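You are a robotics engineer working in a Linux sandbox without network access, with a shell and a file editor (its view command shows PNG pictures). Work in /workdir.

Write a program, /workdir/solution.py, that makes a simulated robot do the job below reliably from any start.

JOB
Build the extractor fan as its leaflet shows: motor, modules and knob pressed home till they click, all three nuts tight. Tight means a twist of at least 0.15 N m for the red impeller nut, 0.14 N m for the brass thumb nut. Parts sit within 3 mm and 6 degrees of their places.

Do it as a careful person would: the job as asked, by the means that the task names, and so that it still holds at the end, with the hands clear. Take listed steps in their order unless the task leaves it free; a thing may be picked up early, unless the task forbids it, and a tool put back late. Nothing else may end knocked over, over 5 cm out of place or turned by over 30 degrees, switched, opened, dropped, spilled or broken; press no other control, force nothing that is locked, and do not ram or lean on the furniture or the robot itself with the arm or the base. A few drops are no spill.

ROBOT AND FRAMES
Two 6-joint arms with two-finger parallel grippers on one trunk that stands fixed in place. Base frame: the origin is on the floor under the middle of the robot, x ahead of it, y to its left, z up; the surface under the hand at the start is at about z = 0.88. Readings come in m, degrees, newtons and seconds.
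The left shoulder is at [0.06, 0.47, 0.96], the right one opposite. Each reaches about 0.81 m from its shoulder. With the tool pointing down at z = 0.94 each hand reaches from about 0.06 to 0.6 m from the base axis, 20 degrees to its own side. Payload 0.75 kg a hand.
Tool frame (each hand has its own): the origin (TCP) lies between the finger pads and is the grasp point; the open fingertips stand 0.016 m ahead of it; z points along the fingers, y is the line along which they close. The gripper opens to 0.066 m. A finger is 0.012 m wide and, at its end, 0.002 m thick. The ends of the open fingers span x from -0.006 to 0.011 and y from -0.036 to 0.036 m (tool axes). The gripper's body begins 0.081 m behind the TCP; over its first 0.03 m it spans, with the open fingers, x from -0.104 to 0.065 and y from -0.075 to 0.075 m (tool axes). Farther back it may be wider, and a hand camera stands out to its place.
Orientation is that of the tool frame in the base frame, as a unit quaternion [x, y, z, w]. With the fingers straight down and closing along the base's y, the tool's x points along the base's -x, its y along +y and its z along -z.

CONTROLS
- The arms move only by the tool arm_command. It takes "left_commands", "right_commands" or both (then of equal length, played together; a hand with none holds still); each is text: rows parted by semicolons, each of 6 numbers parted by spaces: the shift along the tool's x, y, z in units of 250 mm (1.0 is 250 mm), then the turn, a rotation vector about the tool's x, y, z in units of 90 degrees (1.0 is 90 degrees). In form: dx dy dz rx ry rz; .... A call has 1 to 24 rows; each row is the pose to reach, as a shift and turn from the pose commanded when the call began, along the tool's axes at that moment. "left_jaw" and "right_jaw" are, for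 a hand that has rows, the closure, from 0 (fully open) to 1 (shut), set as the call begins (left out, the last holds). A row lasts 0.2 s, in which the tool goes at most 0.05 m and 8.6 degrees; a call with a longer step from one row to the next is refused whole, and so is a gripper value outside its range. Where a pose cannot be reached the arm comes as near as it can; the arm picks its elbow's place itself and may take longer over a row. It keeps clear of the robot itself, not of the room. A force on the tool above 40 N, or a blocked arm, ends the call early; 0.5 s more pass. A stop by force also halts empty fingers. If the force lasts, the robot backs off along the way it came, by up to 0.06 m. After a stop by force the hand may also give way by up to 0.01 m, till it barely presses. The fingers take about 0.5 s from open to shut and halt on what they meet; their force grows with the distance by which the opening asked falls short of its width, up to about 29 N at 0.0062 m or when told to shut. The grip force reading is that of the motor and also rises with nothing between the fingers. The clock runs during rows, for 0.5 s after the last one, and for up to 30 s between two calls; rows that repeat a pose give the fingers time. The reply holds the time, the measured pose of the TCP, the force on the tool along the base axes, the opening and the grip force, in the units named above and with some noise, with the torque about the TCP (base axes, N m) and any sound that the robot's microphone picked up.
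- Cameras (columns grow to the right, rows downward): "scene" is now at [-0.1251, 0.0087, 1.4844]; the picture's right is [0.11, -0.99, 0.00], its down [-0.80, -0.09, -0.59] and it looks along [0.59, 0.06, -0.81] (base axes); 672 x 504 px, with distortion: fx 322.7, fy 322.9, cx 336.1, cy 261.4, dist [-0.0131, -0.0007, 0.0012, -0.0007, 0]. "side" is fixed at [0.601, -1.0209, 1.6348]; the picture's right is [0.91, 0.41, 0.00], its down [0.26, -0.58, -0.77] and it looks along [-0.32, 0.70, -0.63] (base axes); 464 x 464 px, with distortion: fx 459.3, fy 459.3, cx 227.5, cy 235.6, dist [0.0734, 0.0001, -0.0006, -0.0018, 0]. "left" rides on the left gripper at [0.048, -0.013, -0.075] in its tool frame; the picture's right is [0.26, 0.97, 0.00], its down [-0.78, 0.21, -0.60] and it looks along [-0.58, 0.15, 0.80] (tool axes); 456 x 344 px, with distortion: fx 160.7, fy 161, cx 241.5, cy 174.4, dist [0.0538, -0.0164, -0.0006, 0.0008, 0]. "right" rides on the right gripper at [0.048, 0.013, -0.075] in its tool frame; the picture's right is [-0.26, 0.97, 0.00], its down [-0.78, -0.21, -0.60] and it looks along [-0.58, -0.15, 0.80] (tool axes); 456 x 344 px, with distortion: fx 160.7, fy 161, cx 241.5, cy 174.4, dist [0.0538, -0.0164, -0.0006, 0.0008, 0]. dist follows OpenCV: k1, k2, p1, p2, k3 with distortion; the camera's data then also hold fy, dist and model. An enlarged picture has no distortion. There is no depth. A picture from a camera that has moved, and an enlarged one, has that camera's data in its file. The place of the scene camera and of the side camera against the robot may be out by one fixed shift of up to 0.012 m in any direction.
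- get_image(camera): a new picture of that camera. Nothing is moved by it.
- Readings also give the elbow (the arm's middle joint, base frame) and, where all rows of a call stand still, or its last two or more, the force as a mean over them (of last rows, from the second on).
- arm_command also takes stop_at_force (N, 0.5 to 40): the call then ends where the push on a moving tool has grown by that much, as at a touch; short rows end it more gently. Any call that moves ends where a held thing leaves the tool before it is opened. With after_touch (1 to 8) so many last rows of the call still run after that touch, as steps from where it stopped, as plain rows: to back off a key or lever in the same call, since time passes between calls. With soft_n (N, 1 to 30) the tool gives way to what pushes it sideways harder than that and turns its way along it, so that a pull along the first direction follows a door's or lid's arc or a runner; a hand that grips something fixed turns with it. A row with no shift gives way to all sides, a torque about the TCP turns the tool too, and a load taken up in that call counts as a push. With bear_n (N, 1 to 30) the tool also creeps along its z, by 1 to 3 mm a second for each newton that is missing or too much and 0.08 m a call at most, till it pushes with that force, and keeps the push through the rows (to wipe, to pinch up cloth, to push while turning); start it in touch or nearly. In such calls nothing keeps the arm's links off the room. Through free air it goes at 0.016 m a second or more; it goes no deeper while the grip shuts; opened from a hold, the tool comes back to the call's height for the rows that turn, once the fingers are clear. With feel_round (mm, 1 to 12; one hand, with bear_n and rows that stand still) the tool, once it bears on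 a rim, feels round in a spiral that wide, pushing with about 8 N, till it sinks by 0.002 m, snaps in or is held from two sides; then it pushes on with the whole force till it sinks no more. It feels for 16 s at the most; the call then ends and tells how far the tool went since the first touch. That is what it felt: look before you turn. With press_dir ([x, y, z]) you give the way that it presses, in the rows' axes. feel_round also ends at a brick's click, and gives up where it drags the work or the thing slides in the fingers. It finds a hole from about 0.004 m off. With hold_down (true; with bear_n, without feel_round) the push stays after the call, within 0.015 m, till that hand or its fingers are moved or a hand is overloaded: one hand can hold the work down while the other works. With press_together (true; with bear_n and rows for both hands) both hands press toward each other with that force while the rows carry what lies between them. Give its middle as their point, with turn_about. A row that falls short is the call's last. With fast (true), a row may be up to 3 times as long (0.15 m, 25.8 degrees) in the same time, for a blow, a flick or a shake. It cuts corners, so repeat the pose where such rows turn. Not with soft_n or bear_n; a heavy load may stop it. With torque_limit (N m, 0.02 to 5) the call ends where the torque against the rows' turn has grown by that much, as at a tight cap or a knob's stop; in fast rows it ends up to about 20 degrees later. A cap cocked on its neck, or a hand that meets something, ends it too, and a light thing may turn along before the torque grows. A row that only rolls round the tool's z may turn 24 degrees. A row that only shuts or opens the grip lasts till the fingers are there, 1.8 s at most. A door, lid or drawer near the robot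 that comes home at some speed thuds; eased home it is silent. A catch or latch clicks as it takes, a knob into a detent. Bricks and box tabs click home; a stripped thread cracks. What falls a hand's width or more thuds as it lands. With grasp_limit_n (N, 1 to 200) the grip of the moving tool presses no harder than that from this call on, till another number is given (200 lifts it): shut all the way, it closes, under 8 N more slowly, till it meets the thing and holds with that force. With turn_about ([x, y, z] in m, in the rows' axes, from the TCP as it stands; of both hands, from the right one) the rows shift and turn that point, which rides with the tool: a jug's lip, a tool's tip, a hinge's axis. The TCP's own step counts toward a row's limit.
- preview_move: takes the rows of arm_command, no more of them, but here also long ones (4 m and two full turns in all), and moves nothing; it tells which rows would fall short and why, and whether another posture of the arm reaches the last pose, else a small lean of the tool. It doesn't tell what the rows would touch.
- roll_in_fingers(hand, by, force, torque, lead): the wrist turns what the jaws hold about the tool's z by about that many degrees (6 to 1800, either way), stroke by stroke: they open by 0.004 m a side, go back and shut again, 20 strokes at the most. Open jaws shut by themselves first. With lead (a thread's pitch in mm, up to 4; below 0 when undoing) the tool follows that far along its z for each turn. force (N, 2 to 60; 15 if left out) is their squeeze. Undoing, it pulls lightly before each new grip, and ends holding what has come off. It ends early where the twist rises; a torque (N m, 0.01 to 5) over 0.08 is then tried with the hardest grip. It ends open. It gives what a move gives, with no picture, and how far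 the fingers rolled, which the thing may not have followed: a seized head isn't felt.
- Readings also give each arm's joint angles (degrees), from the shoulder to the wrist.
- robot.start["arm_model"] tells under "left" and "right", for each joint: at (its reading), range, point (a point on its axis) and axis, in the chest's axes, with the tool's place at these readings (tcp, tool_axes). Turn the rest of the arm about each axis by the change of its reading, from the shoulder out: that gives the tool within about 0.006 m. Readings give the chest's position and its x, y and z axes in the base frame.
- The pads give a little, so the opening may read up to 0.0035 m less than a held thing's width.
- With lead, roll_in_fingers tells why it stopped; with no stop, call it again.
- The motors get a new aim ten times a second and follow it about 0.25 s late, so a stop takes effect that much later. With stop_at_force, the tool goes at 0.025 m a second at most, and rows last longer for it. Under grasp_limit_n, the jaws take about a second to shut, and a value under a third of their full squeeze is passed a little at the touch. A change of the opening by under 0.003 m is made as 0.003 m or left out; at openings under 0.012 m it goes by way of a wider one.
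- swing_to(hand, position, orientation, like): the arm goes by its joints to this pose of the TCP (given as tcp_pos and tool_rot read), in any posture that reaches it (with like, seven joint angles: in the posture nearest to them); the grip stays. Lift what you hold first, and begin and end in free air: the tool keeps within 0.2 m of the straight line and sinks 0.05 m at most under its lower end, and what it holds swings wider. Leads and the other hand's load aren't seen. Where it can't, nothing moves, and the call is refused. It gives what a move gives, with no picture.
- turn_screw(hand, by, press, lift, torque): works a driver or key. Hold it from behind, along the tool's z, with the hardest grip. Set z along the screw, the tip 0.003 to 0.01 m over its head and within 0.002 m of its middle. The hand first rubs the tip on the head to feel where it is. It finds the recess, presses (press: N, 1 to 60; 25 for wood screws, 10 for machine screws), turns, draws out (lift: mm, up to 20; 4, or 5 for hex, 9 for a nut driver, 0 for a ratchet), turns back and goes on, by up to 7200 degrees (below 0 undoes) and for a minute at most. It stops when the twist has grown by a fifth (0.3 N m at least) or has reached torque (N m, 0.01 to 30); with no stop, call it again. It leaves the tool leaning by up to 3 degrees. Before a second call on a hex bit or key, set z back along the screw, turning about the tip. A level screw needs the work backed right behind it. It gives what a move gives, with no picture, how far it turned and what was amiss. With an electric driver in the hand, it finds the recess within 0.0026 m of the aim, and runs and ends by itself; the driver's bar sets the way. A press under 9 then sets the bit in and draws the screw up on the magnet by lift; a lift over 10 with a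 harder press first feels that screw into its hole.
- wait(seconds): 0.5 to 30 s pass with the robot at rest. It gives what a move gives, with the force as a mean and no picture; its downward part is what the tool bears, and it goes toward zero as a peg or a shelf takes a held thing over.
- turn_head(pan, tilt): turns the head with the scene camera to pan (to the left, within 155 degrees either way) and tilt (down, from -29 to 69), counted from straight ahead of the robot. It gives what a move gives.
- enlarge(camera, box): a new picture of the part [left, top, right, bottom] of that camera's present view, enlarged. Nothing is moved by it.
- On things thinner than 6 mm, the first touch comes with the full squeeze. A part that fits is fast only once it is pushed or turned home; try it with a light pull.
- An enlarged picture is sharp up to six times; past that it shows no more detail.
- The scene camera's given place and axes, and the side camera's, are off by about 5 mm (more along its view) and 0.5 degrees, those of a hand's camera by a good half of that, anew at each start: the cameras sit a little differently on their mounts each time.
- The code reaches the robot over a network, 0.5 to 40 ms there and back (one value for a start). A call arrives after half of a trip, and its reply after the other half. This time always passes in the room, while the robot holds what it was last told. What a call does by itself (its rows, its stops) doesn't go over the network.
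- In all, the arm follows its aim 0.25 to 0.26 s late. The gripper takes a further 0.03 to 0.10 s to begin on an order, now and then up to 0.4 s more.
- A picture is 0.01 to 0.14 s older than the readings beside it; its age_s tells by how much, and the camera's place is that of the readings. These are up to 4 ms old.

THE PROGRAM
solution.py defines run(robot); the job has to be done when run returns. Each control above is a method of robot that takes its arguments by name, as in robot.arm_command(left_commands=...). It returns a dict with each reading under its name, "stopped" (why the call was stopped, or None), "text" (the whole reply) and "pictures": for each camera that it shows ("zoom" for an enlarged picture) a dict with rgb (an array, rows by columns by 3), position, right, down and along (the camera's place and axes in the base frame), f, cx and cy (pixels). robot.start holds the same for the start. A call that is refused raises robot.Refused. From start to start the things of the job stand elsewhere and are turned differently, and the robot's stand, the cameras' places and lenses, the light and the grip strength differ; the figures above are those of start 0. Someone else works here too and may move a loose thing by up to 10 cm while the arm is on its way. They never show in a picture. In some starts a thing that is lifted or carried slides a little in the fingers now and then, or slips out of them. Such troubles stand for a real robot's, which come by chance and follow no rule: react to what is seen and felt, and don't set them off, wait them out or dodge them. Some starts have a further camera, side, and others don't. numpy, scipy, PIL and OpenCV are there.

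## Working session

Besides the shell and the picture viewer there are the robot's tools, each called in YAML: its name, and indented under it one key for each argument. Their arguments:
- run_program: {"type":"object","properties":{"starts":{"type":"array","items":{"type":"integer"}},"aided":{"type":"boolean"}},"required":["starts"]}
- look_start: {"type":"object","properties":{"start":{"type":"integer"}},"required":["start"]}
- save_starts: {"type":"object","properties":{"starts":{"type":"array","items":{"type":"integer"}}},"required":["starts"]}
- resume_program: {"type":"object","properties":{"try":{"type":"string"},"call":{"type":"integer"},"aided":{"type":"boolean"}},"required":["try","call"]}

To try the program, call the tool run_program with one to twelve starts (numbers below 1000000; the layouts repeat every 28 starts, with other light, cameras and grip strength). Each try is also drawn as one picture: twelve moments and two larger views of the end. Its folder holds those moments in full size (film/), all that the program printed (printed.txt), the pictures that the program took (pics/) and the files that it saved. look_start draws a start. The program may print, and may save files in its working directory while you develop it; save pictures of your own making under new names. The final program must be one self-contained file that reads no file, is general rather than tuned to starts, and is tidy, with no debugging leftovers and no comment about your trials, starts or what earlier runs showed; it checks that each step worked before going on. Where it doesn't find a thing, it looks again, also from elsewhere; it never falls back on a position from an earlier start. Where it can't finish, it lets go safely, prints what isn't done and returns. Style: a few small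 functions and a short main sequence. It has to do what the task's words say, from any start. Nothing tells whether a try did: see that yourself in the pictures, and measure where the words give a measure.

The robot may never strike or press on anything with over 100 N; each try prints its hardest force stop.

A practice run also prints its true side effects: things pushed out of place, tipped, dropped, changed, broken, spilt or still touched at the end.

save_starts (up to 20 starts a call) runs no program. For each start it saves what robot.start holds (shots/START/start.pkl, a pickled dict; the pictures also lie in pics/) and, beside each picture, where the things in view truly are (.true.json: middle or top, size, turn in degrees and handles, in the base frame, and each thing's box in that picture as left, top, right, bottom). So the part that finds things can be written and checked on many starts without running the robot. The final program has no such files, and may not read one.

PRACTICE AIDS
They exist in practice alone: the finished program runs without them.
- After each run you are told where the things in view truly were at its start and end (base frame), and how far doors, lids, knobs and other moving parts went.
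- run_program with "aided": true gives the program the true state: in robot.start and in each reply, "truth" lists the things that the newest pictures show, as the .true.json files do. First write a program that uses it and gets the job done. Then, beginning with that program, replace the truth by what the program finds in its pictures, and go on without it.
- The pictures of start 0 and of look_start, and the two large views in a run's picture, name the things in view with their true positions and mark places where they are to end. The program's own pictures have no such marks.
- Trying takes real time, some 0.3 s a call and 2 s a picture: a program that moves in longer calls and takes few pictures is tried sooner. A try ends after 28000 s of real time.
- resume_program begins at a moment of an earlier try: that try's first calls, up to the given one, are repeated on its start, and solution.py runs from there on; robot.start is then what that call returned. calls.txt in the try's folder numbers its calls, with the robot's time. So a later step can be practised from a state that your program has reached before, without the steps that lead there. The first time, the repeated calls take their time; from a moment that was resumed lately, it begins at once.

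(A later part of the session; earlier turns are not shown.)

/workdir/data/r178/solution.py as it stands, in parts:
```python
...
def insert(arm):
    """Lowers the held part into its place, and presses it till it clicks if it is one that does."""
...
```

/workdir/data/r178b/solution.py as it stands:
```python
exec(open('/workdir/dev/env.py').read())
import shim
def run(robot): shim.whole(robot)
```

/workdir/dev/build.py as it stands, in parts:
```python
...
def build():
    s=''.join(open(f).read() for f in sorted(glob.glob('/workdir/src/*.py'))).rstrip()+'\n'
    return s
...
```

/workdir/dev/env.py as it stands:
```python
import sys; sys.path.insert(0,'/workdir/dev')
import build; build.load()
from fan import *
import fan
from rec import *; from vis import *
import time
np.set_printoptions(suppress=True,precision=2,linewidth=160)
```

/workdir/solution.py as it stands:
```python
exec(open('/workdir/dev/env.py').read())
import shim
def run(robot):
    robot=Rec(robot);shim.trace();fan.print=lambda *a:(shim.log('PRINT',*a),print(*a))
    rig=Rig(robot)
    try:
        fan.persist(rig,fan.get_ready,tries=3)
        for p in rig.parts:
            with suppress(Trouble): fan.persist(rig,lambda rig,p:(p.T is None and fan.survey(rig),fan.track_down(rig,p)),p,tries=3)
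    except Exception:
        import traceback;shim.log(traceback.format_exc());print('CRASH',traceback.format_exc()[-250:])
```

run_program:
  starts: [200,201,202,203,204,205,206,207,208,209,210,211]
  aided: true

```text
start 200: the program ran to its end; ended at 102 s after 70 calls; force stops 0; side effects: none; picture: runs/069_start200/film.png
truly, at the start (base frame, m): fan housing middle [0.455, -0.057, 0.934], turned 13.0 degrees; grey duct ring middle [0.527, -0.255, 0.913], turned -90.0 degrees; black impeller middle [0.534, -0.384, 0.903], turned -90.0 degrees; fan cover middle [0.482, 0.19, 0.922], turned -90.0 degrees; fan motor middle [0.42, -0.225, 0.92], turned -90.0 degrees; red impeller nut middle [0.411, -0.454, 0.897], turned -27.0 degrees; blue timer module middle [0.537, 0.055, 0.931], turned -90.0 degrees; green humidity module middle [0.579, 0.109, 0.898], turned 53.0 degrees; yellow capacitor middle [0.584, 0.201, 0.899], turned 141.0 degrees; brass thumb nut middle [0.361, -0.391, 0.886], turned -23.0 degrees; brass thumb nut middle [0.365, -0.176, 0.892], turned 76.0 degrees; blue timer knob middle [0.498, -0.452, 0.896], turned 151.0 degrees; fan parts board middle [0.482, -0.09, 0.884], turned -90.0 degrees; washing machine programme dial middle [0.434, 0.605, 0.762], turned to -0.0 degrees (shut 0.0, open 240.0); face cloth middle [0.604, 0.468, 0.853], its own corners [[0.515, 0.355, 0.853], [0.711, 0.377, 0.854], [0.69, 0.574, 0.853], [0.494, 0.552, 0.853]], 100% lying open; toothbrush middle [0.621, -0.135, 0.888], turned -92.0 degrees
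truly, at the end (base frame, m): fan housing middle [0.455, -0.057, 0.934], turned 13.0 degrees; grey duct ring middle [0.527, -0.255, 0.913], turned -90.0 degrees; black impeller middle [0.534, -0.384, 0.903], turned -90.0 degrees; fan cover middle [0.482, 0.19, 0.922], turned -90.0 degrees; fan motor middle [0.42, -0.225, 0.92], turned -90.0 degrees; red impeller nut middle [0.411, -0.454, 0.897], turned -27.0 degrees; blue timer module middle [0.537, 0.055, 0.931], turned -90.0 degrees; green humidity module middle [0.579, 0.109, 0.898], turned 53.0 degrees; yellow capacitor middle [0.584, 0.201, 0.899], turned 141.0 degrees; brass thumb nut middle [0.361, -0.391, 0.886], turned -23.0 degrees; brass thumb nut middle [0.365, -0.176, 0.892], turned 76.0 degrees; blue timer knob middle [0.498, -0.452, 0.896], turned 151.0 degrees; spectacles middle [0.629, -0.445, 0.901], turned -90.0 degrees; dental retainer middle [0.639, -0.3, 0.885], turned 0.0 degrees; ultrasonic cleaner start button middle [0.686, -0.49, 0.927], slid to -0.0 (shut 0.0, open 0.003); silver bangle middle [0.644, -0.59, 0.884], turned 0.0 degrees
truly, parts that move: washing machine programme dial turns from 0 (shut) to 240 (open) degrees: -0 at the start, -0 to -0 on the way, -0 at the end; ultraviolet steriliser start button slides from 0 (shut) to 3 (open) mm: -0 at the start, -0 to -0 on the way, -0 at the end; ultrasonic cleaner start button slides from 0 (shut) to 3 (open) mm: -0 at the start, -0 to -0 on the way, -0 at the end; sensor soap dispenser power button slides from 0 (shut) to 3 (open) mm: -0 at the start, -0 to -0 on the way, -0 at the end; washing machine start button slides from 0 (shut) to 3 (open) mm: -0 at the start, -0 to -0 on the way, -0 at the end

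start 201: the program ran to its end; ended at 97 s after 70 calls; force stops 0; side effects: none; picture: runs/069_start201/film.png
truly, at the start (base frame, m): fan housing middle [0.332, 0.02, 0.934], turned -90.0 degrees; grey duct ring middle [0.377, -0.155, 0.913], turned -90.0 degrees; black impeller middle [0.384, -0.284, 0.903], turned -90.0 degrees; fan cover middle [0.342, 0.351, 0.922], turned 31.0 degrees; fan motor middle [0.255, -0.277, 0.911], turned -84.0 degrees; red impeller nut middle [0.269, -0.118, 0.897], turned -54.0 degrees; blue timer module middle [0.387, 0.155, 0.931], turned -90.0 degrees; green humidity module middle [0.464, 0.106, 0.894], turned -65.0 degrees; yellow capacitor middle [0.243, -0.006, 0.899], turned 99.0 degrees; brass thumb nut middle [0.229, -0.211, 0.895], turned -125.0 degrees; brass thumb nut middle [0.457, -0.246, 0.886], turned -9.0 degrees; blue timer knob middle [0.226, -0.337, 0.896], turned 170.0 degrees; fan parts board middle [0.332, 0.01, 0.884], turned -90.0 degrees; tooth mug middle [0.494, 0.165, 0.928], turned 0.0 degrees; sensor soap dispenser power button middle [0.609, 0.315, 1.054], slid to -0.0 (shut 0.0, open 0.003); toothbrush middle [0.471, -0.035, 0.888], turned -92.0 degrees
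truly, at the end (base frame, m): fan housing middle [0.332, 0.02, 0.934], turned -90.0 degrees; grey duct ring middle [0.377, -0.155, 0.913], turned -90.0 degrees; black impeller middle [0.384, -0.284, 0.903], turned -90.0 degrees; fan cover middle [0.342, 0.351, 0.922], turned 31.0 degrees; fan motor middle [0.255, -0.277, 0.911], turned -84.0 degrees; red impeller nut middle [0.269, -0.118, 0.897], turned -54.0 degrees; blue timer module middle [0.387, 0.155, 0.931], turned -90.0 degrees; green humidity module middle [0.464, 0.106, 0.894], turned -65.0 degrees; yellow capacitor middle [0.243, -0.006, 0.899], turned 99.0 degrees; brass thumb nut middle [0.229, -0.211, 0.895], turned -125.0 degrees; brass thumb nut middle [0.457, -0.246, 0.886], turned -9.0 degrees; blue timer knob middle [0.226, -0.337, 0.896], turned 170.0 degrees; spectacles middle [0.479, -0.345, 0.901], turned -90.0 degrees; dental retainer middle [0.489, -0.2, 0.885], turned 0.0 degrees; fan leaflet middle [0.328, -0.605, 1.013], turned -88.0 degrees; ultrasonic cleaner start button middle [0.536, -0.39, 0.927], slid to -0.0 (shut 0.0, open 0.003)
truly, parts that move: sensor soap dispenser power button slides from 0 (shut) to 3 (open) mm: -0 at the start, -0 to -0 on the way, -0 at the end; ultraviolet steriliser start button slides from 0 (shut) to 3 (open) mm: -0 at the start, -0 to -0 on the way, -0 at the end; ultrasonic cleaner start button slides from 0 (shut) to 3 (open) mm: -0 at the start, -0 to -0 on the way, -0 at the end; ultrasonic cleaner lid turns from 0 (shut) to 98 (open) degrees: -0 at the start, -0 to -0 on the way, -0 at the end

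start 202: the program ran to its end; ended at 96 s after 70 calls; force stops 0; side effects: none; picture: runs/069_start202/film.png
truly, at the start (base frame, m): fan housing middle [0.432, -0.03, 0.934], turned -90.0 degrees; grey duct ring middle [0.477, -0.205, 0.913], turned -90.0 degrees; black impeller middle [0.484, -0.334, 0.903], turned -90.0 degrees; fan cover middle [0.444, 0.297, 0.922], turned -110.0 degrees; fan motor middle [0.318, -0.177, 0.911], turned 131.0 degrees; red impeller nut middle [0.373, -0.255, 0.897], turned 24.0 degrees; blue timer module middle [0.487, 0.105, 0.931], turned -90.0 degrees; green humidity module middle [0.438, 0.129, 0.898], turned 57.0 degrees; yellow capacitor middle [0.532, 0.068, 0.899], turned 11.0 degrees; brass thumb nut middle [0.393, -0.325, 0.895], turned 99.0 degrees; brass thumb nut middle [0.328, -0.087, 0.895], turned 162.0 degrees; blue timer knob middle [0.312, -0.313, 0.887], turned -21.0 degrees; fan parts board middle [0.432, -0.04, 0.884], turned -90.0 degrees; toothbrush middle [0.571, -0.085, 0.888], turned -92.0 degrees; tooth mug middle [0.594, 0.115, 0.928], turned 0.0 degrees; toothbrush middle [0.604, -0.075, 0.888], turned -88.0 degrees
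truly, at the end (base frame, m): fan housing middle [0.432, -0.03, 0.934], turned -90.0 degrees; grey duct ring middle [0.477, -0.205, 0.913], turned -90.0 degrees; black impeller middle [0.484, -0.334, 0.903], turned -90.0 degrees; fan cover middle [0.444, 0.297, 0.922], turned -110.0 degrees; fan motor middle [0.318, -0.177, 0.911], turned 131.0 degrees; red impeller nut middle [0.373, -0.255, 0.897], turned 24.0 degrees; blue timer module middle [0.487, 0.105, 0.931], turned -90.0 degrees; green humidity module middle [0.438, 0.129, 0.898], turned 57.0 degrees; yellow capacitor middle [0.532, 0.068, 0.899], turned 11.0 degrees; brass thumb nut middle [0.393, -0.325, 0.895], turned 99.0 degrees; brass thumb nut middle [0.328, -0.087, 0.895], turned 162.0 degrees; blue timer knob middle [0.312, -0.313, 0.887], turned -21.0 degrees; spectacles middle [0.579, -0.395, 0.901], turned -90.0 degrees; fan parts board middle [0.432, -0.04, 0.884], turned -90.0 degrees; dental retainer middle [0.589, -0.25, 0.885], turned 0.0 degrees; toothbrush middle [0.571, -0.085, 0.888], turned -92.0 degrees
truly, parts that move: ultraviolet steriliser start button slides from 0 (shut) to 3 (open) mm: -0 at the start, -0 to -0 on the way, -0 at the end; ultrasonic cleaner start button slides from 0 (shut) to 3 (open) mm: -0 at the start, -0 to -0 on the way, -0 at the end; sensor soap dispenser power button slides from 0 (shut) to 3 (open) mm: -0 at the start, -0 to -0 on the way, -0 at the end

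start 203: the program ran to its end; ended at 100 s after 72 calls; force stops 0; side effects: none; picture: runs/069_start203/film.png
truly, at the start (base frame, m): fan housing middle [0.348, 0.015, 0.934], turned -10.0 degrees; grey duct ring middle [0.377, -0.155, 0.913], turned -90.0 degrees; black impeller middle [0.384, -0.284, 0.903], turned -90.0 degrees; fan cover middle [0.361, 0.293, 0.922], turned 99.0 degrees; fan motor middle [0.228, 0.203, 0.911], turned 176.0 degrees; red impeller nut middle [0.288, -0.156, 0.897], turned 167.0 degrees; blue timer module middle [0.387, 0.155, 0.931], turned -90.0 degrees; green humidity module middle [0.25, 0.266, 0.898], turned 128.0 degrees; yellow capacitor middle [0.49, 0.1, 0.89], turned -168.0 degrees; brass thumb nut middle [0.302, -0.253, 0.895], turned -18.0 degrees; brass thumb nut middle [0.214, -0.312, 0.891], turned 110.0 degrees; blue timer knob middle [0.472, -0.165, 0.887], turned -34.0 degrees; fan parts board middle [0.332, 0.01, 0.884], turned -90.0 degrees; tooth mug middle [0.494, 0.165, 0.928], turned 0.0 degrees; toothbrush middle [0.471, -0.035, 0.888], turned -92.0 degrees; dental retainer middle [0.489, -0.2, 0.885], turned 0.0 degrees
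truly, at the end (base frame, m): fan housing middle [0.348, 0.015, 0.934], turned -10.0 degrees; grey duct ring middle [0.377, -0.155, 0.913], turned -90.0 degrees; black impeller middle [0.384, -0.284, 0.903], turned -90.0 degrees; fan cover middle [0.361, 0.293, 0.922], turned 99.0 degrees; fan motor middle [0.228, 0.203, 0.911], turned 176.0 degrees; red impeller nut middle [0.288, -0.156, 0.897], turned 167.0 degrees; blue timer module middle [0.387, 0.155, 0.931], turned -90.0 degrees; green humidity module middle [0.25, 0.266, 0.898], turned 128.0 degrees; yellow capacitor middle [0.49, 0.1, 0.89], turned -168.0 degrees; brass thumb nut middle [0.302, -0.253, 0.895], turned -18.0 degrees; brass thumb nut middle [0.214, -0.312, 0.891], turned 110.0 degrees; blue timer knob middle [0.472, -0.165, 0.887], turned -34.0 degrees; dental retainer middle [0.489, -0.2, 0.885], turned 0.0 degrees; toothbrush middle [0.471, -0.035, 0.888], turned -92.0 degrees; toothbrush middle [0.504, -0.025, 0.888], turned -88.0 degrees; ultraviolet steriliser middle [0.599, -0.035, 0.902], turned -90.0 degrees
truly, parts that move: ultraviolet steriliser start button slides from 0 (shut) to 3 (open) mm: -0 at the start, -0 to -0 on the way, -0 at the end; ultrasonic cleaner start button slides from 0 (shut) to 3 (open) mm: -0 at the start, -0 to -0 on the way, -0 at the end; sensor soap dispenser power button slides from 0 (shut) to 3 (open) mm: -0 at the start, -0 to -0 on the way, -0 at the end

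start 204: the program ran to its end; ended at 90 s after 70 calls; force stops 0; side effects: none; picture: runs/069_start204/film.png
truly, at the start (base frame, m): fan housing middle [0.49, -0.017, 0.934], turned 13.0 degrees; grey duct ring middle [0.527, -0.205, 0.913], turned -90.0 degrees; black impeller middle [0.534, -0.334, 0.903], turned -90.0 degrees; fan cover middle [0.519, 0.307, 0.922], turned -100.0 degrees; fan motor middle [0.619, -0.273, 0.902], turned 88.0 degrees; red impeller nut middle [0.384, -0.135, 0.897], turned 120.0 degrees; blue timer module middle [0.537, 0.105, 0.931], turned -90.0 degrees; green humidity module middle [0.366, 0.236, 0.896], turned -61.0 degrees; yellow capacitor middle [0.6, 0.184, 0.896], turned 35.0 degrees; brass thumb nut middle [0.387, -0.296, 0.895], turned -105.0 degrees; brass thumb nut middle [0.365, -0.252, 0.892], turned -21.0 degrees; blue timer knob middle [0.392, -0.411, 0.896], turned 104.0 degrees; fan parts board middle [0.482, -0.04, 0.884], turned -90.0 degrees; tooth mug middle [0.644, 0.115, 0.928], turned 0.0 degrees; toothbrush middle [0.621, -0.085, 0.888], turned -92.0 degrees
truly, at the end (base frame, m): fan housing middle [0.49, -0.017, 0.934], turned 13.0 degrees; grey duct ring middle [0.527, -0.205, 0.913], turned -90.0 degrees; black impeller middle [0.534, -0.334, 0.903], turned -90.0 degrees; fan cover middle [0.519, 0.307, 0.922], turned -100.0 degrees; fan motor middle [0.619, -0.273, 0.902], turned 88.0 degrees; red impeller nut middle [0.384, -0.135, 0.897], turned 120.0 degrees; blue timer module middle [0.537, 0.105, 0.931], turned -90.0 degrees; green humidity module middle [0.366, 0.236, 0.896], turned -61.0 degrees; yellow capacitor middle [0.6, 0.184, 0.896], turned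 35.0 degrees; brass thumb nut middle [0.387, -0.296, 0.895], turned -105.0 degrees; brass thumb nut middle [0.365, -0.252, 0.892], turned -21.0 degrees; blue timer knob middle [0.392, -0.411, 0.896], turned 104.0 degrees; spectacles middle [0.629, -0.395, 0.901], turned -90.0 degrees; fan leaflet middle [0.484, -0.655, 1.013], turned -90.0 degrees; silver bangle middle [0.644, -0.54, 0.884], turned 0.0 degrees; ultrasonic cleaner start button middle [0.686, -0.44, 0.927], slid to -0.0 (shut 0.0, open 0.003)
truly, parts that move: electric toothbrush button slides from 0 (shut) to 3 (open) mm: -0 at the start, -0 to -0 on the way, -0 at the end; ultraviolet steriliser start button slides from 0 (shut) to 3 (open) mm: -0 at the start, -0 to -0 on the way, -0 at the end; ultrasonic cleaner start button slides from 0 (shut) to 3 (open) mm: -0 at the start, -0 to -0 on the way, -0 at the end; counter top left drawer slides from 0 (shut) to 391 (open) mm: 0 at the start, 0 to 0 on the way, 0 at the end; sensor soap dispenser power button slides from 0 (shut) to 3 (open) mm: -0 at the start, -0 to -0 on the way, -0 at the end; washing machine start button slides from 0 (shut) to 3 (open) mm: -0 at the start, -0 to -0 on the way, -0 at the end

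start 205: the program ran to its end; ended at 113 s after 78 calls; force stops 0; side effects: none; picture: runs/069_start205/film.png
truly, at the start (base frame, m): fan housing middle [0.432, -0.08, 0.934], turned -90.0 degrees; grey duct ring middle [0.477, -0.255, 0.913], turned -90.0 degrees; black impeller middle [0.445, -0.416, 0.903], turned -52.0 degrees; fan cover middle [0.448, 0.207, 0.922], turned -8.0 degrees; fan motor middle [0.376, -0.245, 0.911], turned -137.0 degrees; red impeller nut middle [0.326, -0.363, 0.897], turned 59.0 degrees; blue timer module middle [0.487, 0.055, 0.931], turned -90.0 degrees; green humidity module middle [0.329, -0.016, 0.898], turned 92.0 degrees; yellow capacitor middle [0.405, 0.097, 0.899], turned 62.0 degrees; brass thumb nut middle [0.315, -0.189, 0.892], turned 75.0 degrees; brass thumb nut middle [0.561, -0.336, 0.886], turned -20.0 degrees; blue timer knob middle [0.373, -0.299, 0.896], turned 44.0 degrees; fan parts board middle [0.432, -0.09, 0.884], turned -90.0 degrees; tooth mug middle [0.594, 0.065, 0.928], turned 0.0 degrees; toothbrush middle [0.571, -0.135, 0.888], turned -92.0 degrees; toothbrush middle [0.604, -0.125, 0.888], turned -88.0 degrees
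truly, at the end (base frame, m): fan housing middle [0.432, -0.08, 0.934], turned -90.0 degrees; grey duct ring middle [0.477, -0.255, 0.913], turned -90.0 degrees; black impeller middle [0.445, -0.416, 0.903], turned -52.0 degrees; fan cover middle [0.448, 0.207, 0.922], turned -8.0 degrees; fan motor middle [0.376, -0.245, 0.911], turned -137.0 degrees; red impeller nut middle [0.326, -0.363, 0.897], turned 59.0 degrees; blue timer module middle [0.487, 0.055, 0.931], turned -90.0 degrees; green humidity module middle [0.329, -0.016, 0.898], turned 92.0 degrees; yellow capacitor middle [0.405, 0.097, 0.899], turned 62.0 degrees; brass thumb nut middle [0.315, -0.189, 0.892], turned 75.0 degrees; brass thumb nut middle [0.561, -0.336, 0.886], turned -20.0 degrees; blue timer knob middle [0.373, -0.299, 0.896], turned 44.0 degrees; dental retainer middle [0.589, -0.3, 0.885], turned 0.0 degrees; spectacles middle [0.579, -0.445, 0.901], turned -90.0 degrees; fan parts board middle [0.432, -0.09, 0.884], turned -90.0 degrees; toothbrush middle [0.571, -0.135, 0.888], turned -92.0 degrees
truly, parts that move: ultraviolet steriliser start button slides from 0 (shut) to 3 (open) mm: -0 at the start, -0 to -0 on the way, -0 at the end; ultrasonic cleaner start button slides from 0 (shut) to 3 (open) mm: -0 at the start, -0 to -0 on the way, -0 at the end; counter top left drawer slides from 0 (shut) to 391 (open) mm: 0 at the start, 0 to 0 on the way, 0 at the end; sensor soap dispenser power button slides from 0 (shut) to 3 (open) mm: -0 at the start, -0 to -0 on the way, -0 at the end; electric toothbrush button slides from 0 (shut) to 3 (open) mm: -0 at the start, -0 to -0 on the way, -0 at the end

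start 206: the program ran to its end; ended at 97 s after 70 calls; force stops 0; side effects: none; picture: runs/069_start206/film.png
truly, at the start (base frame, m): fan housing middle [0.332, 0.02, 0.934], turned -90.0 degrees; grey duct ring middle [0.377, -0.155, 0.913], turned -90.0 degrees; black impeller middle [0.384, -0.284, 0.903], turned -90.0 degrees; fan cover middle [0.332, 0.29, 0.922], turned -90.0 degrees; fan motor middle [0.224, -0.146, 0.911], turned 178.0 degrees; red impeller nut middle [0.461, -0.194, 0.892], turned -17.0 degrees; blue timer module middle [0.387, 0.155, 0.931], turned -90.0 degrees; green humidity module middle [0.431, -0.028, 0.898], turned 161.0 degrees; yellow capacitor middle [0.427, 0.291, 0.899], turned -78.0 degrees; brass thumb nut middle [0.27, -0.306, 0.895], turned 89.0 degrees; brass thumb nut middle [0.291, -0.182, 0.895], turned 11.0 degrees; blue timer knob middle [0.211, -0.044, 0.887], turned -179.0 degrees; fan parts board middle [0.332, 0.01, 0.884], turned -90.0 degrees; tooth mug middle [0.494, 0.165, 0.928], turned 0.0 degrees; toothbrush middle [0.471, -0.035, 0.888], turned -92.0 degrees; toothbrush middle [0.504, -0.025, 0.888], turned -88.0 degrees
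truly, at the end (base frame, m): fan housing middle [0.332, 0.02, 0.934], turned -90.0 degrees; grey duct ring middle [0.377, -0.155, 0.913], turned -90.0 degrees; black impeller middle [0.384, -0.284, 0.903], turned -90.0 degrees; fan cover middle [0.332, 0.29, 0.922], turned -90.0 degrees; fan motor middle [0.28, -0.123, 0.911], turned -27.0 degrees; red impeller nut middle [0.461, -0.194, 0.892], turned -17.0 degrees; blue timer module middle [0.387, 0.155, 0.931], turned -90.0 degrees; green humidity module middle [0.431, -0.028, 0.898], turned 161.0 degrees; yellow capacitor middle [0.429, 0.29, 0.899], turned -26.0 degrees; brass thumb nut middle [0.27, -0.306, 0.895], turned 89.0 degrees; brass thumb nut middle [0.291, -0.182, 0.895], turned 11.0 degrees; blue timer knob middle [0.211, -0.044, 0.887], turned -179.0 degrees; fan parts board middle [0.332, 0.01, 0.884], turned -90.0 degrees; toothbrush middle [0.471, -0.035, 0.888], turned -92.0 degrees; toothbrush middle [0.504, -0.025, 0.888], turned -88.0 degrees; dental retainer middle [0.489, -0.2, 0.885], turned 0.0 degrees
truly, parts that move: ultraviolet steriliser start button slides from 0 (shut) to 3 (open) mm: -0 at the start, -0 to -0 on the way, -0 at the end; ultrasonic cleaner start button slides from 0 (shut) to 3 (open) mm: -0 at the start, -0 to -0 on the way, -0 at the end; sensor soap dispenser power button slides from 0 (shut) to 3 (open) mm: -0 at the start, -0 to -0 on the way, -0 at the end; electric toothbrush button slides from 0 (shut) to 3 (open) mm: -0 at the start, -0 to -0 on the way, -0 at the end

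start 207: the program ran to its end; ended at 96 s after 70 calls; force stops 0; side effects: none; picture: runs/069_start207/film.png
truly, at the start (base frame, m): fan housing middle [0.482, -0.03, 0.934], turned -90.0 degrees; grey duct ring middle [0.527, -0.205, 0.913], turned -90.0 degrees; black impeller middle [0.504, -0.34, 0.903], turned -98.0 degrees; fan cover middle [0.536, 0.307, 0.921], turned 164.0 degrees; fan motor middle [0.367, -0.065, 0.911], turned -127.0 degrees; red impeller nut middle [0.608, -0.257, 0.893], turned -51.0 degrees; blue timer module middle [0.537, 0.105, 0.931], turned -90.0 degrees; green humidity module middle [0.4, 0.173, 0.898], turned -145.0 degrees; yellow capacitor middle [0.389, 0.071, 0.899], turned 90.0 degrees; brass thumb nut middle [0.407, -0.266, 0.895], turned 156.0 degrees; brass thumb nut middle [0.361, -0.346, 0.886], turned 137.0 degrees; blue timer knob middle [0.363, -0.124, 0.889], turned 92.0 degrees; fan parts board middle [0.482, -0.04, 0.884], turned -90.0 degrees; tooth mug middle [0.644, 0.115, 0.928], turned 0.0 degrees; toothbrush middle [0.621, -0.085, 0.888], turned -92.0 degrees
truly, at the end (base frame, m): fan housing middle [0.482, -0.03, 0.934], turned -90.0 degrees; grey duct ring middle [0.527, -0.205, 0.913], turned -90.0 degrees; black impeller middle [0.504, -0.34, 0.903], turned -98.0 degrees; fan cover middle [0.536, 0.307, 0.921], turned 164.0 degrees; fan motor middle [0.367, -0.065, 0.911], turned -127.0 degrees; red impeller nut middle [0.608, -0.257, 0.893], turned -51.0 degrees; blue timer module middle [0.537, 0.105, 0.931], turned -90.0 degrees; green humidity module middle [0.4, 0.173, 0.898], turned -145.0 degrees; yellow capacitor middle [0.389, 0.071, 0.899], turned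 90.0 degrees; brass thumb nut middle [0.407, -0.266, 0.895], turned 156.0 degrees; brass thumb nut middle [0.361, -0.346, 0.886], turned 137.0 degrees; blue timer knob middle [0.363, -0.124, 0.889], turned 92.0 degrees; fan parts board middle [0.482, -0.04, 0.884], turned -90.0 degrees; toothbrush middle [0.621, -0.085, 0.888], turned -92.0 degrees; dental retainer middle [0.639, -0.25, 0.885], turned 0.0 degrees; toothbrush middle [0.654, -0.075, 0.888], turned -88.0 degrees
truly, parts that move: ultraviolet steriliser start button slides from 0 (shut) to 3 (open) mm: -0 at the start, -0 to -0 on the way, -0 at the end; ultrasonic cleaner start button slides from 0 (shut) to 3 (open) mm: -0 at the start, -0 to -0 on the way, -0 at the end; counter top left drawer slides from 0 (shut) to 391 (open) mm: 0 at the start, 0 to 0 on the way, 0 at the end

start 208: the program ran to its end; ended at 100 s after 75 calls; force stops 0; side effects: none; picture: runs/069_start208/film.png
truly, at the start (base frame, m): fan housing middle [0.332, 0.02, 0.934], turned -90.0 degrees; grey duct ring middle [0.377, -0.155, 0.913], turned -90.0 degrees; black impeller middle [0.37, -0.32, 0.903], turned 132.0 degrees; fan cover middle [0.368, 0.289, 0.922], turned -8.0 degrees; fan motor middle [0.267, -0.154, 0.911], turned 139.0 degrees; red impeller nut middle [0.213, -0.158, 0.893], turned -164.0 degrees; blue timer module middle [0.387, 0.155, 0.931], turned -90.0 degrees; green humidity module middle [0.472, 0.109, 0.889], turned -102.0 degrees; yellow capacitor middle [0.226, 0.075, 0.899], turned -32.0 degrees; brass thumb nut middle [0.224, -0.227, 0.895], turned 72.0 degrees; brass thumb nut middle [0.286, -0.231, 0.895], turned 113.0 degrees; blue timer knob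 middle [0.224, -0.307, 0.896], turned 80.0 degrees; fan parts board middle [0.332, 0.01, 0.884], turned -90.0 degrees; tooth mug middle [0.494, 0.165, 0.928], turned 0.0 degrees; toothbrush middle [0.471, -0.035, 0.888], turned -92.0 degrees; toothbrush middle [0.504, -0.025, 0.888], turned -88.0 degrees
truly, at the end (base frame, m): fan housing middle [0.332, 0.02, 0.934], turned -90.0 degrees; grey duct ring middle [0.377, -0.155, 0.913], turned -90.0 degrees; black impeller middle [0.37, -0.32, 0.903], turned 132.0 degrees; fan cover middle [0.368, 0.289, 0.922], turned -8.0 degrees; fan motor middle [0.267, -0.154, 0.911], turned 139.0 degrees; red impeller nut middle [0.213, -0.158, 0.893], turned -164.0 degrees; blue timer module middle [0.387, 0.155, 0.931], turned -90.0 degrees; green humidity module middle [0.472, 0.109, 0.889], turned -102.0 degrees; yellow capacitor middle [0.226, 0.075, 0.899], turned -32.0 degrees; brass thumb nut middle [0.224, -0.227, 0.895], turned 72.0 degrees; brass thumb nut middle [0.286, -0.231, 0.895], turned 113.0 degrees; blue timer knob middle [0.224, -0.307, 0.896], turned 80.0 degrees; spectacles middle [0.479, -0.345, 0.901], turned -90.0 degrees; dental retainer middle [0.489, -0.2, 0.885], turned 0.0 degrees; ultrasonic cleaner start button middle [0.536, -0.39, 0.927], slid to -0.0 (shut 0.0, open 0.003); fan parts board middle [0.332, 0.01, 0.884], turned -90.0 degrees
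truly, parts that move: ultraviolet steriliser start button slides from 0 (shut) to 3 (open) mm: -0 at the start, -0 to -0 on the way, -0 at the end; ultrasonic cleaner start button slides from 0 (shut) to 3 (open) mm: -0 at the start, -0 to -0 on the way, -0 at the end; electric toothbrush button slides from 0 (shut) to 3 (open) mm: -0 at the start, -0 to -0 on the way, -0 at the end

start 209: the program ran to its end; ended at 94 s after 73 calls; force stops 0; side effects: none; picture: runs/069_start209/film.png
truly, at the start (base frame, m): fan housing middle [0.332, 0.02, 0.934], turned -90.0 degrees; grey duct ring middle [0.39, -0.139, 0.913], turned -2.0 degrees; black impeller middle [0.384, -0.284, 0.903], turned -90.0 degrees; fan cover middle [0.374, 0.336, 0.922], turned 37.0 degrees; fan motor middle [0.235, -0.147, 0.911], turned -66.0 degrees; red impeller nut middle [0.275, -0.235, 0.897], turned -139.0 degrees; blue timer module middle [0.387, 0.155, 0.931], turned -90.0 degrees; green humidity module middle [0.235, 0.012, 0.898], turned 8.0 degrees; yellow capacitor middle [0.258, 0.19, 0.899], turned 54.0 degrees; brass thumb nut middle [0.228, -0.2, 0.895], turned -25.0 degrees; brass thumb nut middle [0.215, -0.254, 0.892], turned 37.0 degrees; blue timer knob middle [0.309, -0.316, 0.896], turned -128.0 degrees; fan parts board middle [0.332, 0.01, 0.884], turned -90.0 degrees; toothbrush middle [0.471, -0.035, 0.888], turned -92.0 degrees; tooth mug middle [0.494, 0.165, 0.928], turned 0.0 degrees; toothbrush middle [0.504, -0.025, 0.888], turned -88.0 degrees
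truly, at the end (base frame, m): fan housing middle [0.332, 0.02, 0.934], turned -90.0 degrees; grey duct ring middle [0.39, -0.139, 0.913], turned -2.0 degrees; black impeller middle [0.384, -0.284, 0.903], turned -90.0 degrees; fan cover middle [0.374, 0.336, 0.922], turned 37.0 degrees; fan motor middle [0.235, -0.147, 0.911], turned -66.0 degrees; red impeller nut middle [0.275, -0.235, 0.897], turned -139.0 degrees; blue timer module middle [0.387, 0.155, 0.931], turned -90.0 degrees; green humidity module middle [0.235, 0.012, 0.898], turned 8.0 degrees; yellow capacitor middle [0.258, 0.19, 0.899], turned 54.0 degrees; brass thumb nut middle [0.228, -0.2, 0.895], turned -25.0 degrees; brass thumb nut middle [0.215, -0.254, 0.892], turned 37.0 degrees; blue timer knob middle [0.309, -0.316, 0.896], turned -128.0 degrees; spectacles middle [0.479, -0.345, 0.901], turned -90.0 degrees; dental retainer middle [0.489, -0.2, 0.885], turned 0.0 degrees; silver bangle middle [0.494, -0.49, 0.884], turned 0.0 degrees; fan leaflet middle [0.322, -0.618, 1.013], turned -92.0 degrees
truly, parts that move: ultraviolet steriliser start button slides from 0 (shut) to 3 (open) mm: -0 at the start, -0 to -0 on the way, -0 at the end; ultrasonic cleaner start button slides from 0 (shut) to 3 (open) mm: -0 at the start, -0 to -0 on the way, -0 at the end; counter top left drawer slides from 0 (shut) to 391 (open) mm: 0 at the start, 0 to 0 on the way, 0 at the end; sensor soap dispenser power button slides from 0 (shut) to 3 (open) mm: -0 at the start, -0 to -0 on the way, -0 at the end; washing machine start button slides from 0 (shut) to 3 (open) mm: -0 at the start, -0 to -0 on the way, -0 at the end

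start 210: the program ran to its end; ended at 93 s after 70 calls; force stops 0; side effects: none; picture: runs/069_start210/film.png
truly, at the start (base frame, m): fan housing middle [0.478, 0.057, 0.934], turned -179.0 degrees; grey duct ring middle [0.527, -0.155, 0.913], turned -90.0 degrees; black impeller middle [0.498, -0.295, 0.903], turned -101.0 degrees; fan cover middle [0.539, 0.325, 0.922], turned -51.0 degrees; fan motor middle [0.375, -0.316, 0.911], turned -90.0 degrees; red impeller nut middle [0.454, -0.042, 0.897], turned -103.0 degrees; blue timer module middle [0.537, 0.155, 0.931], turned -90.0 degrees; green humidity module middle [0.377, 0.247, 0.898], turned 134.0 degrees; yellow capacitor middle [0.503, 0.177, 0.899], turned -21.0 degrees; brass thumb nut middle [0.399, -0.168, 0.895], turned 58.0 degrees; brass thumb nut middle [0.366, -0.224, 0.892], turned 71.0 degrees; blue timer knob middle [0.575, -0.355, 0.896], turned 121.0 degrees; fan parts board middle [0.482, 0.01, 0.884], turned -90.0 degrees; tooth mug middle [0.644, 0.165, 0.928], turned 0.0 degrees; toothbrush middle [0.621, -0.035, 0.888], turned -92.0 degrees; toothbrush middle [0.654, -0.025, 0.888], turned -88.0 degrees
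truly, at the end (base frame, m): fan housing middle [0.478, 0.057, 0.934], turned -179.0 degrees; grey duct ring middle [0.527, -0.155, 0.913], turned -90.0 degrees; black impeller middle [0.498, -0.295, 0.903], turned -101.0 degrees; fan cover middle [0.539, 0.325, 0.922], turned -51.0 degrees; fan motor middle [0.375, -0.316, 0.911], turned -90.0 degrees; red impeller nut middle [0.454, -0.042, 0.897], turned -103.0 degrees; blue timer module middle [0.537, 0.155, 0.931], turned -90.0 degrees; green humidity module middle [0.377, 0.247, 0.898], turned 134.0 degrees; yellow capacitor middle [0.503, 0.177, 0.899], turned -21.0 degrees; brass thumb nut middle [0.399, -0.168, 0.895], turned 58.0 degrees; brass thumb nut middle [0.366, -0.224, 0.892], turned 71.0 degrees; blue timer knob middle [0.575, -0.355, 0.896], turned 121.0 degrees; spectacles middle [0.629, -0.345, 0.901], turned -90.0 degrees; dental retainer middle [0.639, -0.2, 0.885], turned 0.0 degrees; ultrasonic cleaner middle [0.747, -0.335, 0.932], turned -90.0 degrees; silver bangle middle [0.644, -0.49, 0.884], turned 0.0 degrees
truly, parts that move: ultraviolet steriliser start button slides from 0 (shut) to 3 (open) mm: -0 at the start, -0 to -0 on the way, -0 at the end; ultrasonic cleaner start button slides from 0 (shut) to 3 (open) mm: -0 at the start, -0 to -0 on the way, -0 at the end; counter top left drawer slides from 0 (shut) to 391 (open) mm: 0 at the start, 0 to 0 on the way, 0 at the end

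start 211: the program ran to its end; ended at 117 s after 81 calls; force stops 0; side effects: none; picture: runs/069_start211/film.png
truly, at the start (base frame, m): fan housing middle [0.432, 0.02, 0.934], turned -90.0 degrees; grey duct ring middle [0.493, -0.169, 0.913], turned 89.0 degrees; black impeller middle [0.484, -0.284, 0.903], turned -90.0 degrees; fan cover middle [0.432, 0.29, 0.922], turned -90.0 degrees; fan motor middle [0.37, -0.125, 0.92], turned -90.0 degrees; red impeller nut middle [0.329, -0.196, 0.897], turned 92.0 degrees; blue timer module middle [0.487, 0.155, 0.931], turned -90.0 degrees; green humidity module middle [0.533, -0.057, 0.898], turned 30.0 degrees; yellow capacitor middle [0.338, -0.007, 0.899], turned -176.0 degrees; brass thumb nut middle [0.334, -0.261, 0.895], turned 89.0 degrees; brass thumb nut middle [0.445, -0.357, 0.895], turned -150.0 degrees; blue timer knob middle [0.396, -0.379, 0.889], turned -179.0 degrees; fan parts board middle [0.432, 0.01, 0.884], turned -90.0 degrees; tooth mug middle [0.594, 0.165, 0.928], turned 0.0 degrees; toothbrush middle [0.571, -0.035, 0.888], turned -92.0 degrees; toothbrush middle [0.604, -0.025, 0.888], turned -88.0 degrees
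truly, at the end (base frame, m): fan housing middle [0.432, 0.02, 0.934], turned -90.0 degrees; grey duct ring middle [0.493, -0.169, 0.913], turned 89.0 degrees; black impeller middle [0.484, -0.284, 0.903], turned -90.0 degrees; fan cover middle [0.432, 0.29, 0.922], turned -90.0 degrees; fan motor middle [0.37, -0.125, 0.92], turned -90.0 degrees; red impeller nut middle [0.329, -0.196, 0.897], turned 92.0 degrees; blue timer module middle [0.487, 0.155, 0.931], turned -90.0 degrees; green humidity module middle [0.533, -0.057, 0.898], turned 30.0 degrees; yellow capacitor middle [0.338, -0.007, 0.899], turned -176.0 degrees; brass thumb nut middle [0.334, -0.261, 0.895], turned 89.0 degrees; brass thumb nut middle [0.445, -0.357, 0.895], turned -150.0 degrees; blue timer knob middle [0.396, -0.379, 0.889], turned -179.0 degrees; spectacles middle [0.579, -0.345, 0.901], turned -90.0 degrees; ultrasonic cleaner start button middle [0.636, -0.39, 0.927], slid to -0.0 (shut 0.0, open 0.003); silver bangle middle [0.594, -0.49, 0.884], turned 0.0 degrees; fan leaflet middle [0.417, -0.632, 1.013], turned -91.0 degrees
truly, parts that move: ultraviolet steriliser start button slides from 0 (shut) to 3 (open) mm: -0 at the start, -0 to -0 on the way, -0 at the end; ultrasonic cleaner start button slides from 0 (shut) to 3 (open) mm: -0 at the start, -0 to -0 on the way, -0 at the end; sensor soap dispenser power button slides from 0 (shut) to 3 (open) mm: -0 at the start, -0 to -0 on the way, -0 at the end; washing machine start button slides from 0 (shut) to 3 (open) mm: -0 at the start, -0 to -0 on the way, -0 at the end
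```

```bash
cd /workdir; python -c "import sys;sys.path.insert(0,'dev');import build;open('solution.py','w').write(build.build())"; grep -h "inspect" runs/069*/log.txt | grep -v TROUBLE | python -c "
import sys,re,collections,numpy as np
d=collections.defaultdict(list)
for l in sys.stdin:
    m=re.search(r'inspect ([a-z ]+) \[.*m\d \[(.*)\]',l)
    if m: d[m[1]].append(max(map(float,m[2].split())))
    e=re.search(r'err \[(.*?)\]',l)
    if not e or abs(np.array(e[1].split(),float)).max()>9: print(l.strip())
for k,v in d.items(): print(k,len(v),np.sort(v)[:6],np.median(v))
"; grep -c TROUBLE runs/069*/log.txt | tr '\n' ' '; grep -v "rec \|housing" runs/069_start206/log.txt | cut -c1-150 | tail -26
```

```text
#54 68 inspect impeller [ 374 -286  904] up [-0.01  0.    1.  ] v0.0 err [-10  -3   1] t0 m0 [0.52 0.52]
#56 72 inspect duct ring [ 478 -245  912] up [-0. -0.  1.] v0.0 err [ 1 10  0] t0 m0 [0.47 0.47]
#71 98 inspect cover [440 217 921] up [0.01 0.   1.  ] v0.0 err [-7 10 -1] t0 m0 [0.59 0.59]
#74 106 inspect brass nut [ 563 -325  887] up [-0.02 -0.    1.  ] v0.0 err [ 2 10  1] t0 m0 [0.6 0.6]
duct ring 12 [0.46 0.47 0.47 0.49 0.51 0.52] 0.52
motor 12 [0.39 0.4  0.41 0.41 0.41 0.43] 0.435
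impeller 12 [0.43 0.5  0.51 0.51 0.52 0.52] 0.52
red nut 12 [0.55 0.56 0.58 0.58 0.58 0.59] 0.595
humidity module 12 [0.37 0.37 0.42 0.42 0.44 0.46] 0.46499999999999997
capacitor 12 [0.49 0.55 0.57 0.57 0.6  0.62] 0.625
timer module 12 [0.47 0.51 0.52 0.53 0.53 0.54] 0.545
cover 12 [0.59 0.61 0.62 0.62 0.63 0.64] 0.645
brass nut 24 [0.49 0.52 0.53 0.54 0.56 0.57] 0.6
knob 12 [0.39 0.54 0.54 0.55 0.56 0.57] 0.58
runs/069_start200/log.txt:0 runs/069_start201/log.txt:0 runs/069_start202/log.txt:0 runs/069_start203/log.txt:0 runs/069_start204/log.txt:0 runs/069_start205/log.txt:0 runs/069_start206/log.txt:0 runs/069_start207/log.txt:0 runs/069_start208/log.txt:0 runs/069_start209/log.txt:0 runs/069_start210/log.txt:0 runs/069_start211/log.txt:0 #44 37 locate True brass nut [ 288 -176  895] up [-0.01  0.01  1.  ] v0.0 err [-2  6  0] t0
#45 37 locate True brass nut [ 267 -300  895] up [0.01 0.02 1.  ] v0.0 err [-2  6  0] t0
#46 37 locate True knob [208 -38 887] up [-0.01  0.    1.  ] v0.9 err [-3  5  0] t0
#46 37 get_ready DONE  real 156 cpu 24
#47 56 look_from_above right at [ 373 -149  911] q [46.  1. 96. -0. 68.  1.]
#48 56 inspect duct ring [ 376 -147  914] up [-0.01 -0.    1.  ] v0.0 err [-1  8  2] t0 m0 [0.49 0.49]
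#49 58 look_from_above right at [ 233 -140  910] q [62.  3. 95. -0. 82.  0.]
#50 58 inspect motor [ 220 -140  910] up [-1.    0.03 -0.01] v0.0 err [-3  6  0] t90 m0 [0.43 0.43]
#51 62 look_from_above right at [ 376 -274  901] q [ 48.  -4. 106. -20.  74.  -9.]
#52 62 inspect impeller [ 380 -278  906] up [-0.01 -0.    1.  ] v0.0 err [-3  6  4] t0 m0 [0.57 0.57]
#53 64 look_from_above right at [ 458 -187  892] q [ 48.  17.  81. -20.  76.  16.]
#54 64 inspect red nut [ 460 -186  892] up [-0.32  0.26  0.91] v0.9 err [0 7 0] t24 m0 [0.28 0.58]
#55 67 look_from_above right at [426 -21 899] q [51. 29. 59. -0. 79.  1.]
#56 67 inspect humidity module [428 -20 900] up [ 0.33  0.95 -0.  ] v2.4 err [-3  8  3] t90 m0 [0.42 0.42]
#58 76 look_from_above left at [422 297 900] q [ -41.    1.  100.   20.   75. -110.]
#59 76 inspect capacitor [421 296 899] up [0.44 0.9  0.01] v0.2 err [-5  6  0] t90 m0 [0.49 0.49]
#60 79 look_from_above left at [384 161 922] q [ -57.    9.   87.   20.   79. -107.]
#61 79 inspect timer module [383 160 931] up [-0.01 -0.    1.  ] v0.0 err [-3  6  0] t0 m0 [0.55 0.56]
#62 83 look_from_above left at [309 297 913] q [-35. -11.  95.  -0.  96. -90.]
#63 83 inspect cover [327 295 921] up [-0. -0.  1.] v0.0 err [-5  5 -1] t0 m0 [0.7 0.7]
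#65 92 look_from_above right at [ 288 -176  895] q [ 38.  -2. 112.  21.  66.  38.]
#66 92 inspect brass nut [ 291 -175  897] up [-0.02  0.01  1.  ] v0.0 err [0 6 2] t0 m0 [0.53 0.54]
#67 94 look_from_above right at [ 268 -300  895] q [ 39. -14. 121.   0.  73.  30.]
#68 94 inspect brass nut [ 270 -300  897] up [-0.01  0.    1.  ] v0.0 err [0 6 2] t0 m0 [0.68 0.65]
#69 97 look_from_above right at [208 -38 888] q [59. 14. 93. 20. 68. 42.]
#70 97 inspect knob [209 -38 887] up [ 0.01 -0.    1.  ] v1.8 err [-2  6  0] t0 m0 [0.53 0.54]
```

View /workdir/runs/069_start206/film.png

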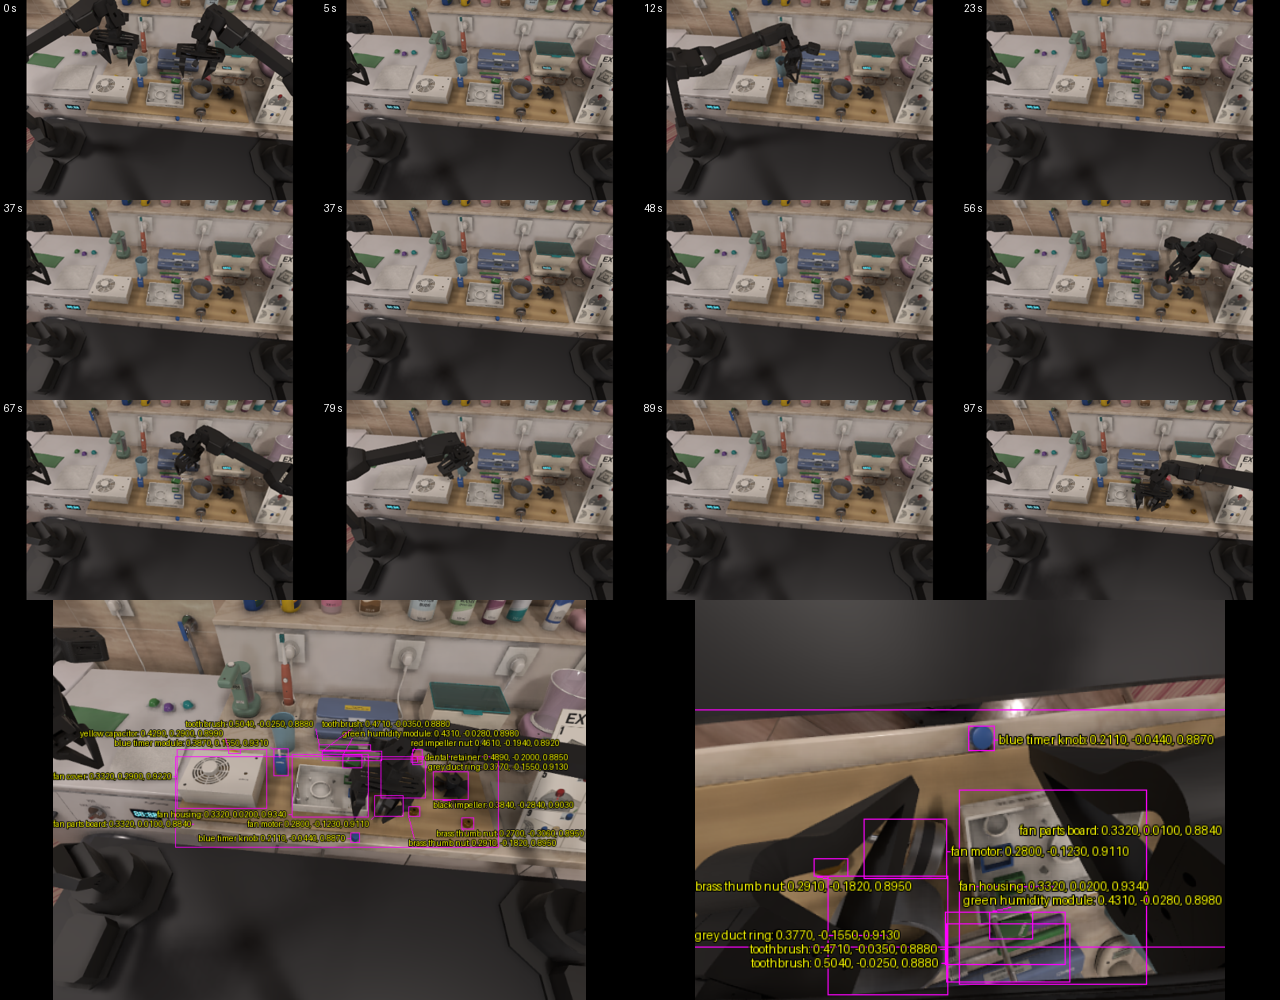

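```bash
cd /workdir && python -c "import solution" && cp solution.py data/solution_070.py && head -20 solution.py && grep -n "open(\|pickle\|truth\|import os\|import sys" solution.py; awk 'length>130' solution.py | wc -l; rm -rf data/r178/film data/r178b/film; df -h /workdir | tail -1
```

```text
"""Builds the extractor fan.

Models of the housing and the parts are fitted to the cameras' pictures, which also calibrate the arms. The parts are
then fetched and put home in the leaflet's order. Each step is checked by sight, by its click or by the twist on the
wrist, and begun anew after a mishap. The main sequence, run(), stands at the end.
"""
from contextlib import suppress
from copy import copy
from functools import cache
from itertools import compress

import cv2
import numpy as np
from scipy import ndimage
from scipy.spatial.transform import Rotation

MM = 0.001
X, Y, Z = np.eye(3)
inv = np.linalg.inv
norm = np.linalg.norm
0
/dev/vda        252G   17G   65G  21% /
```

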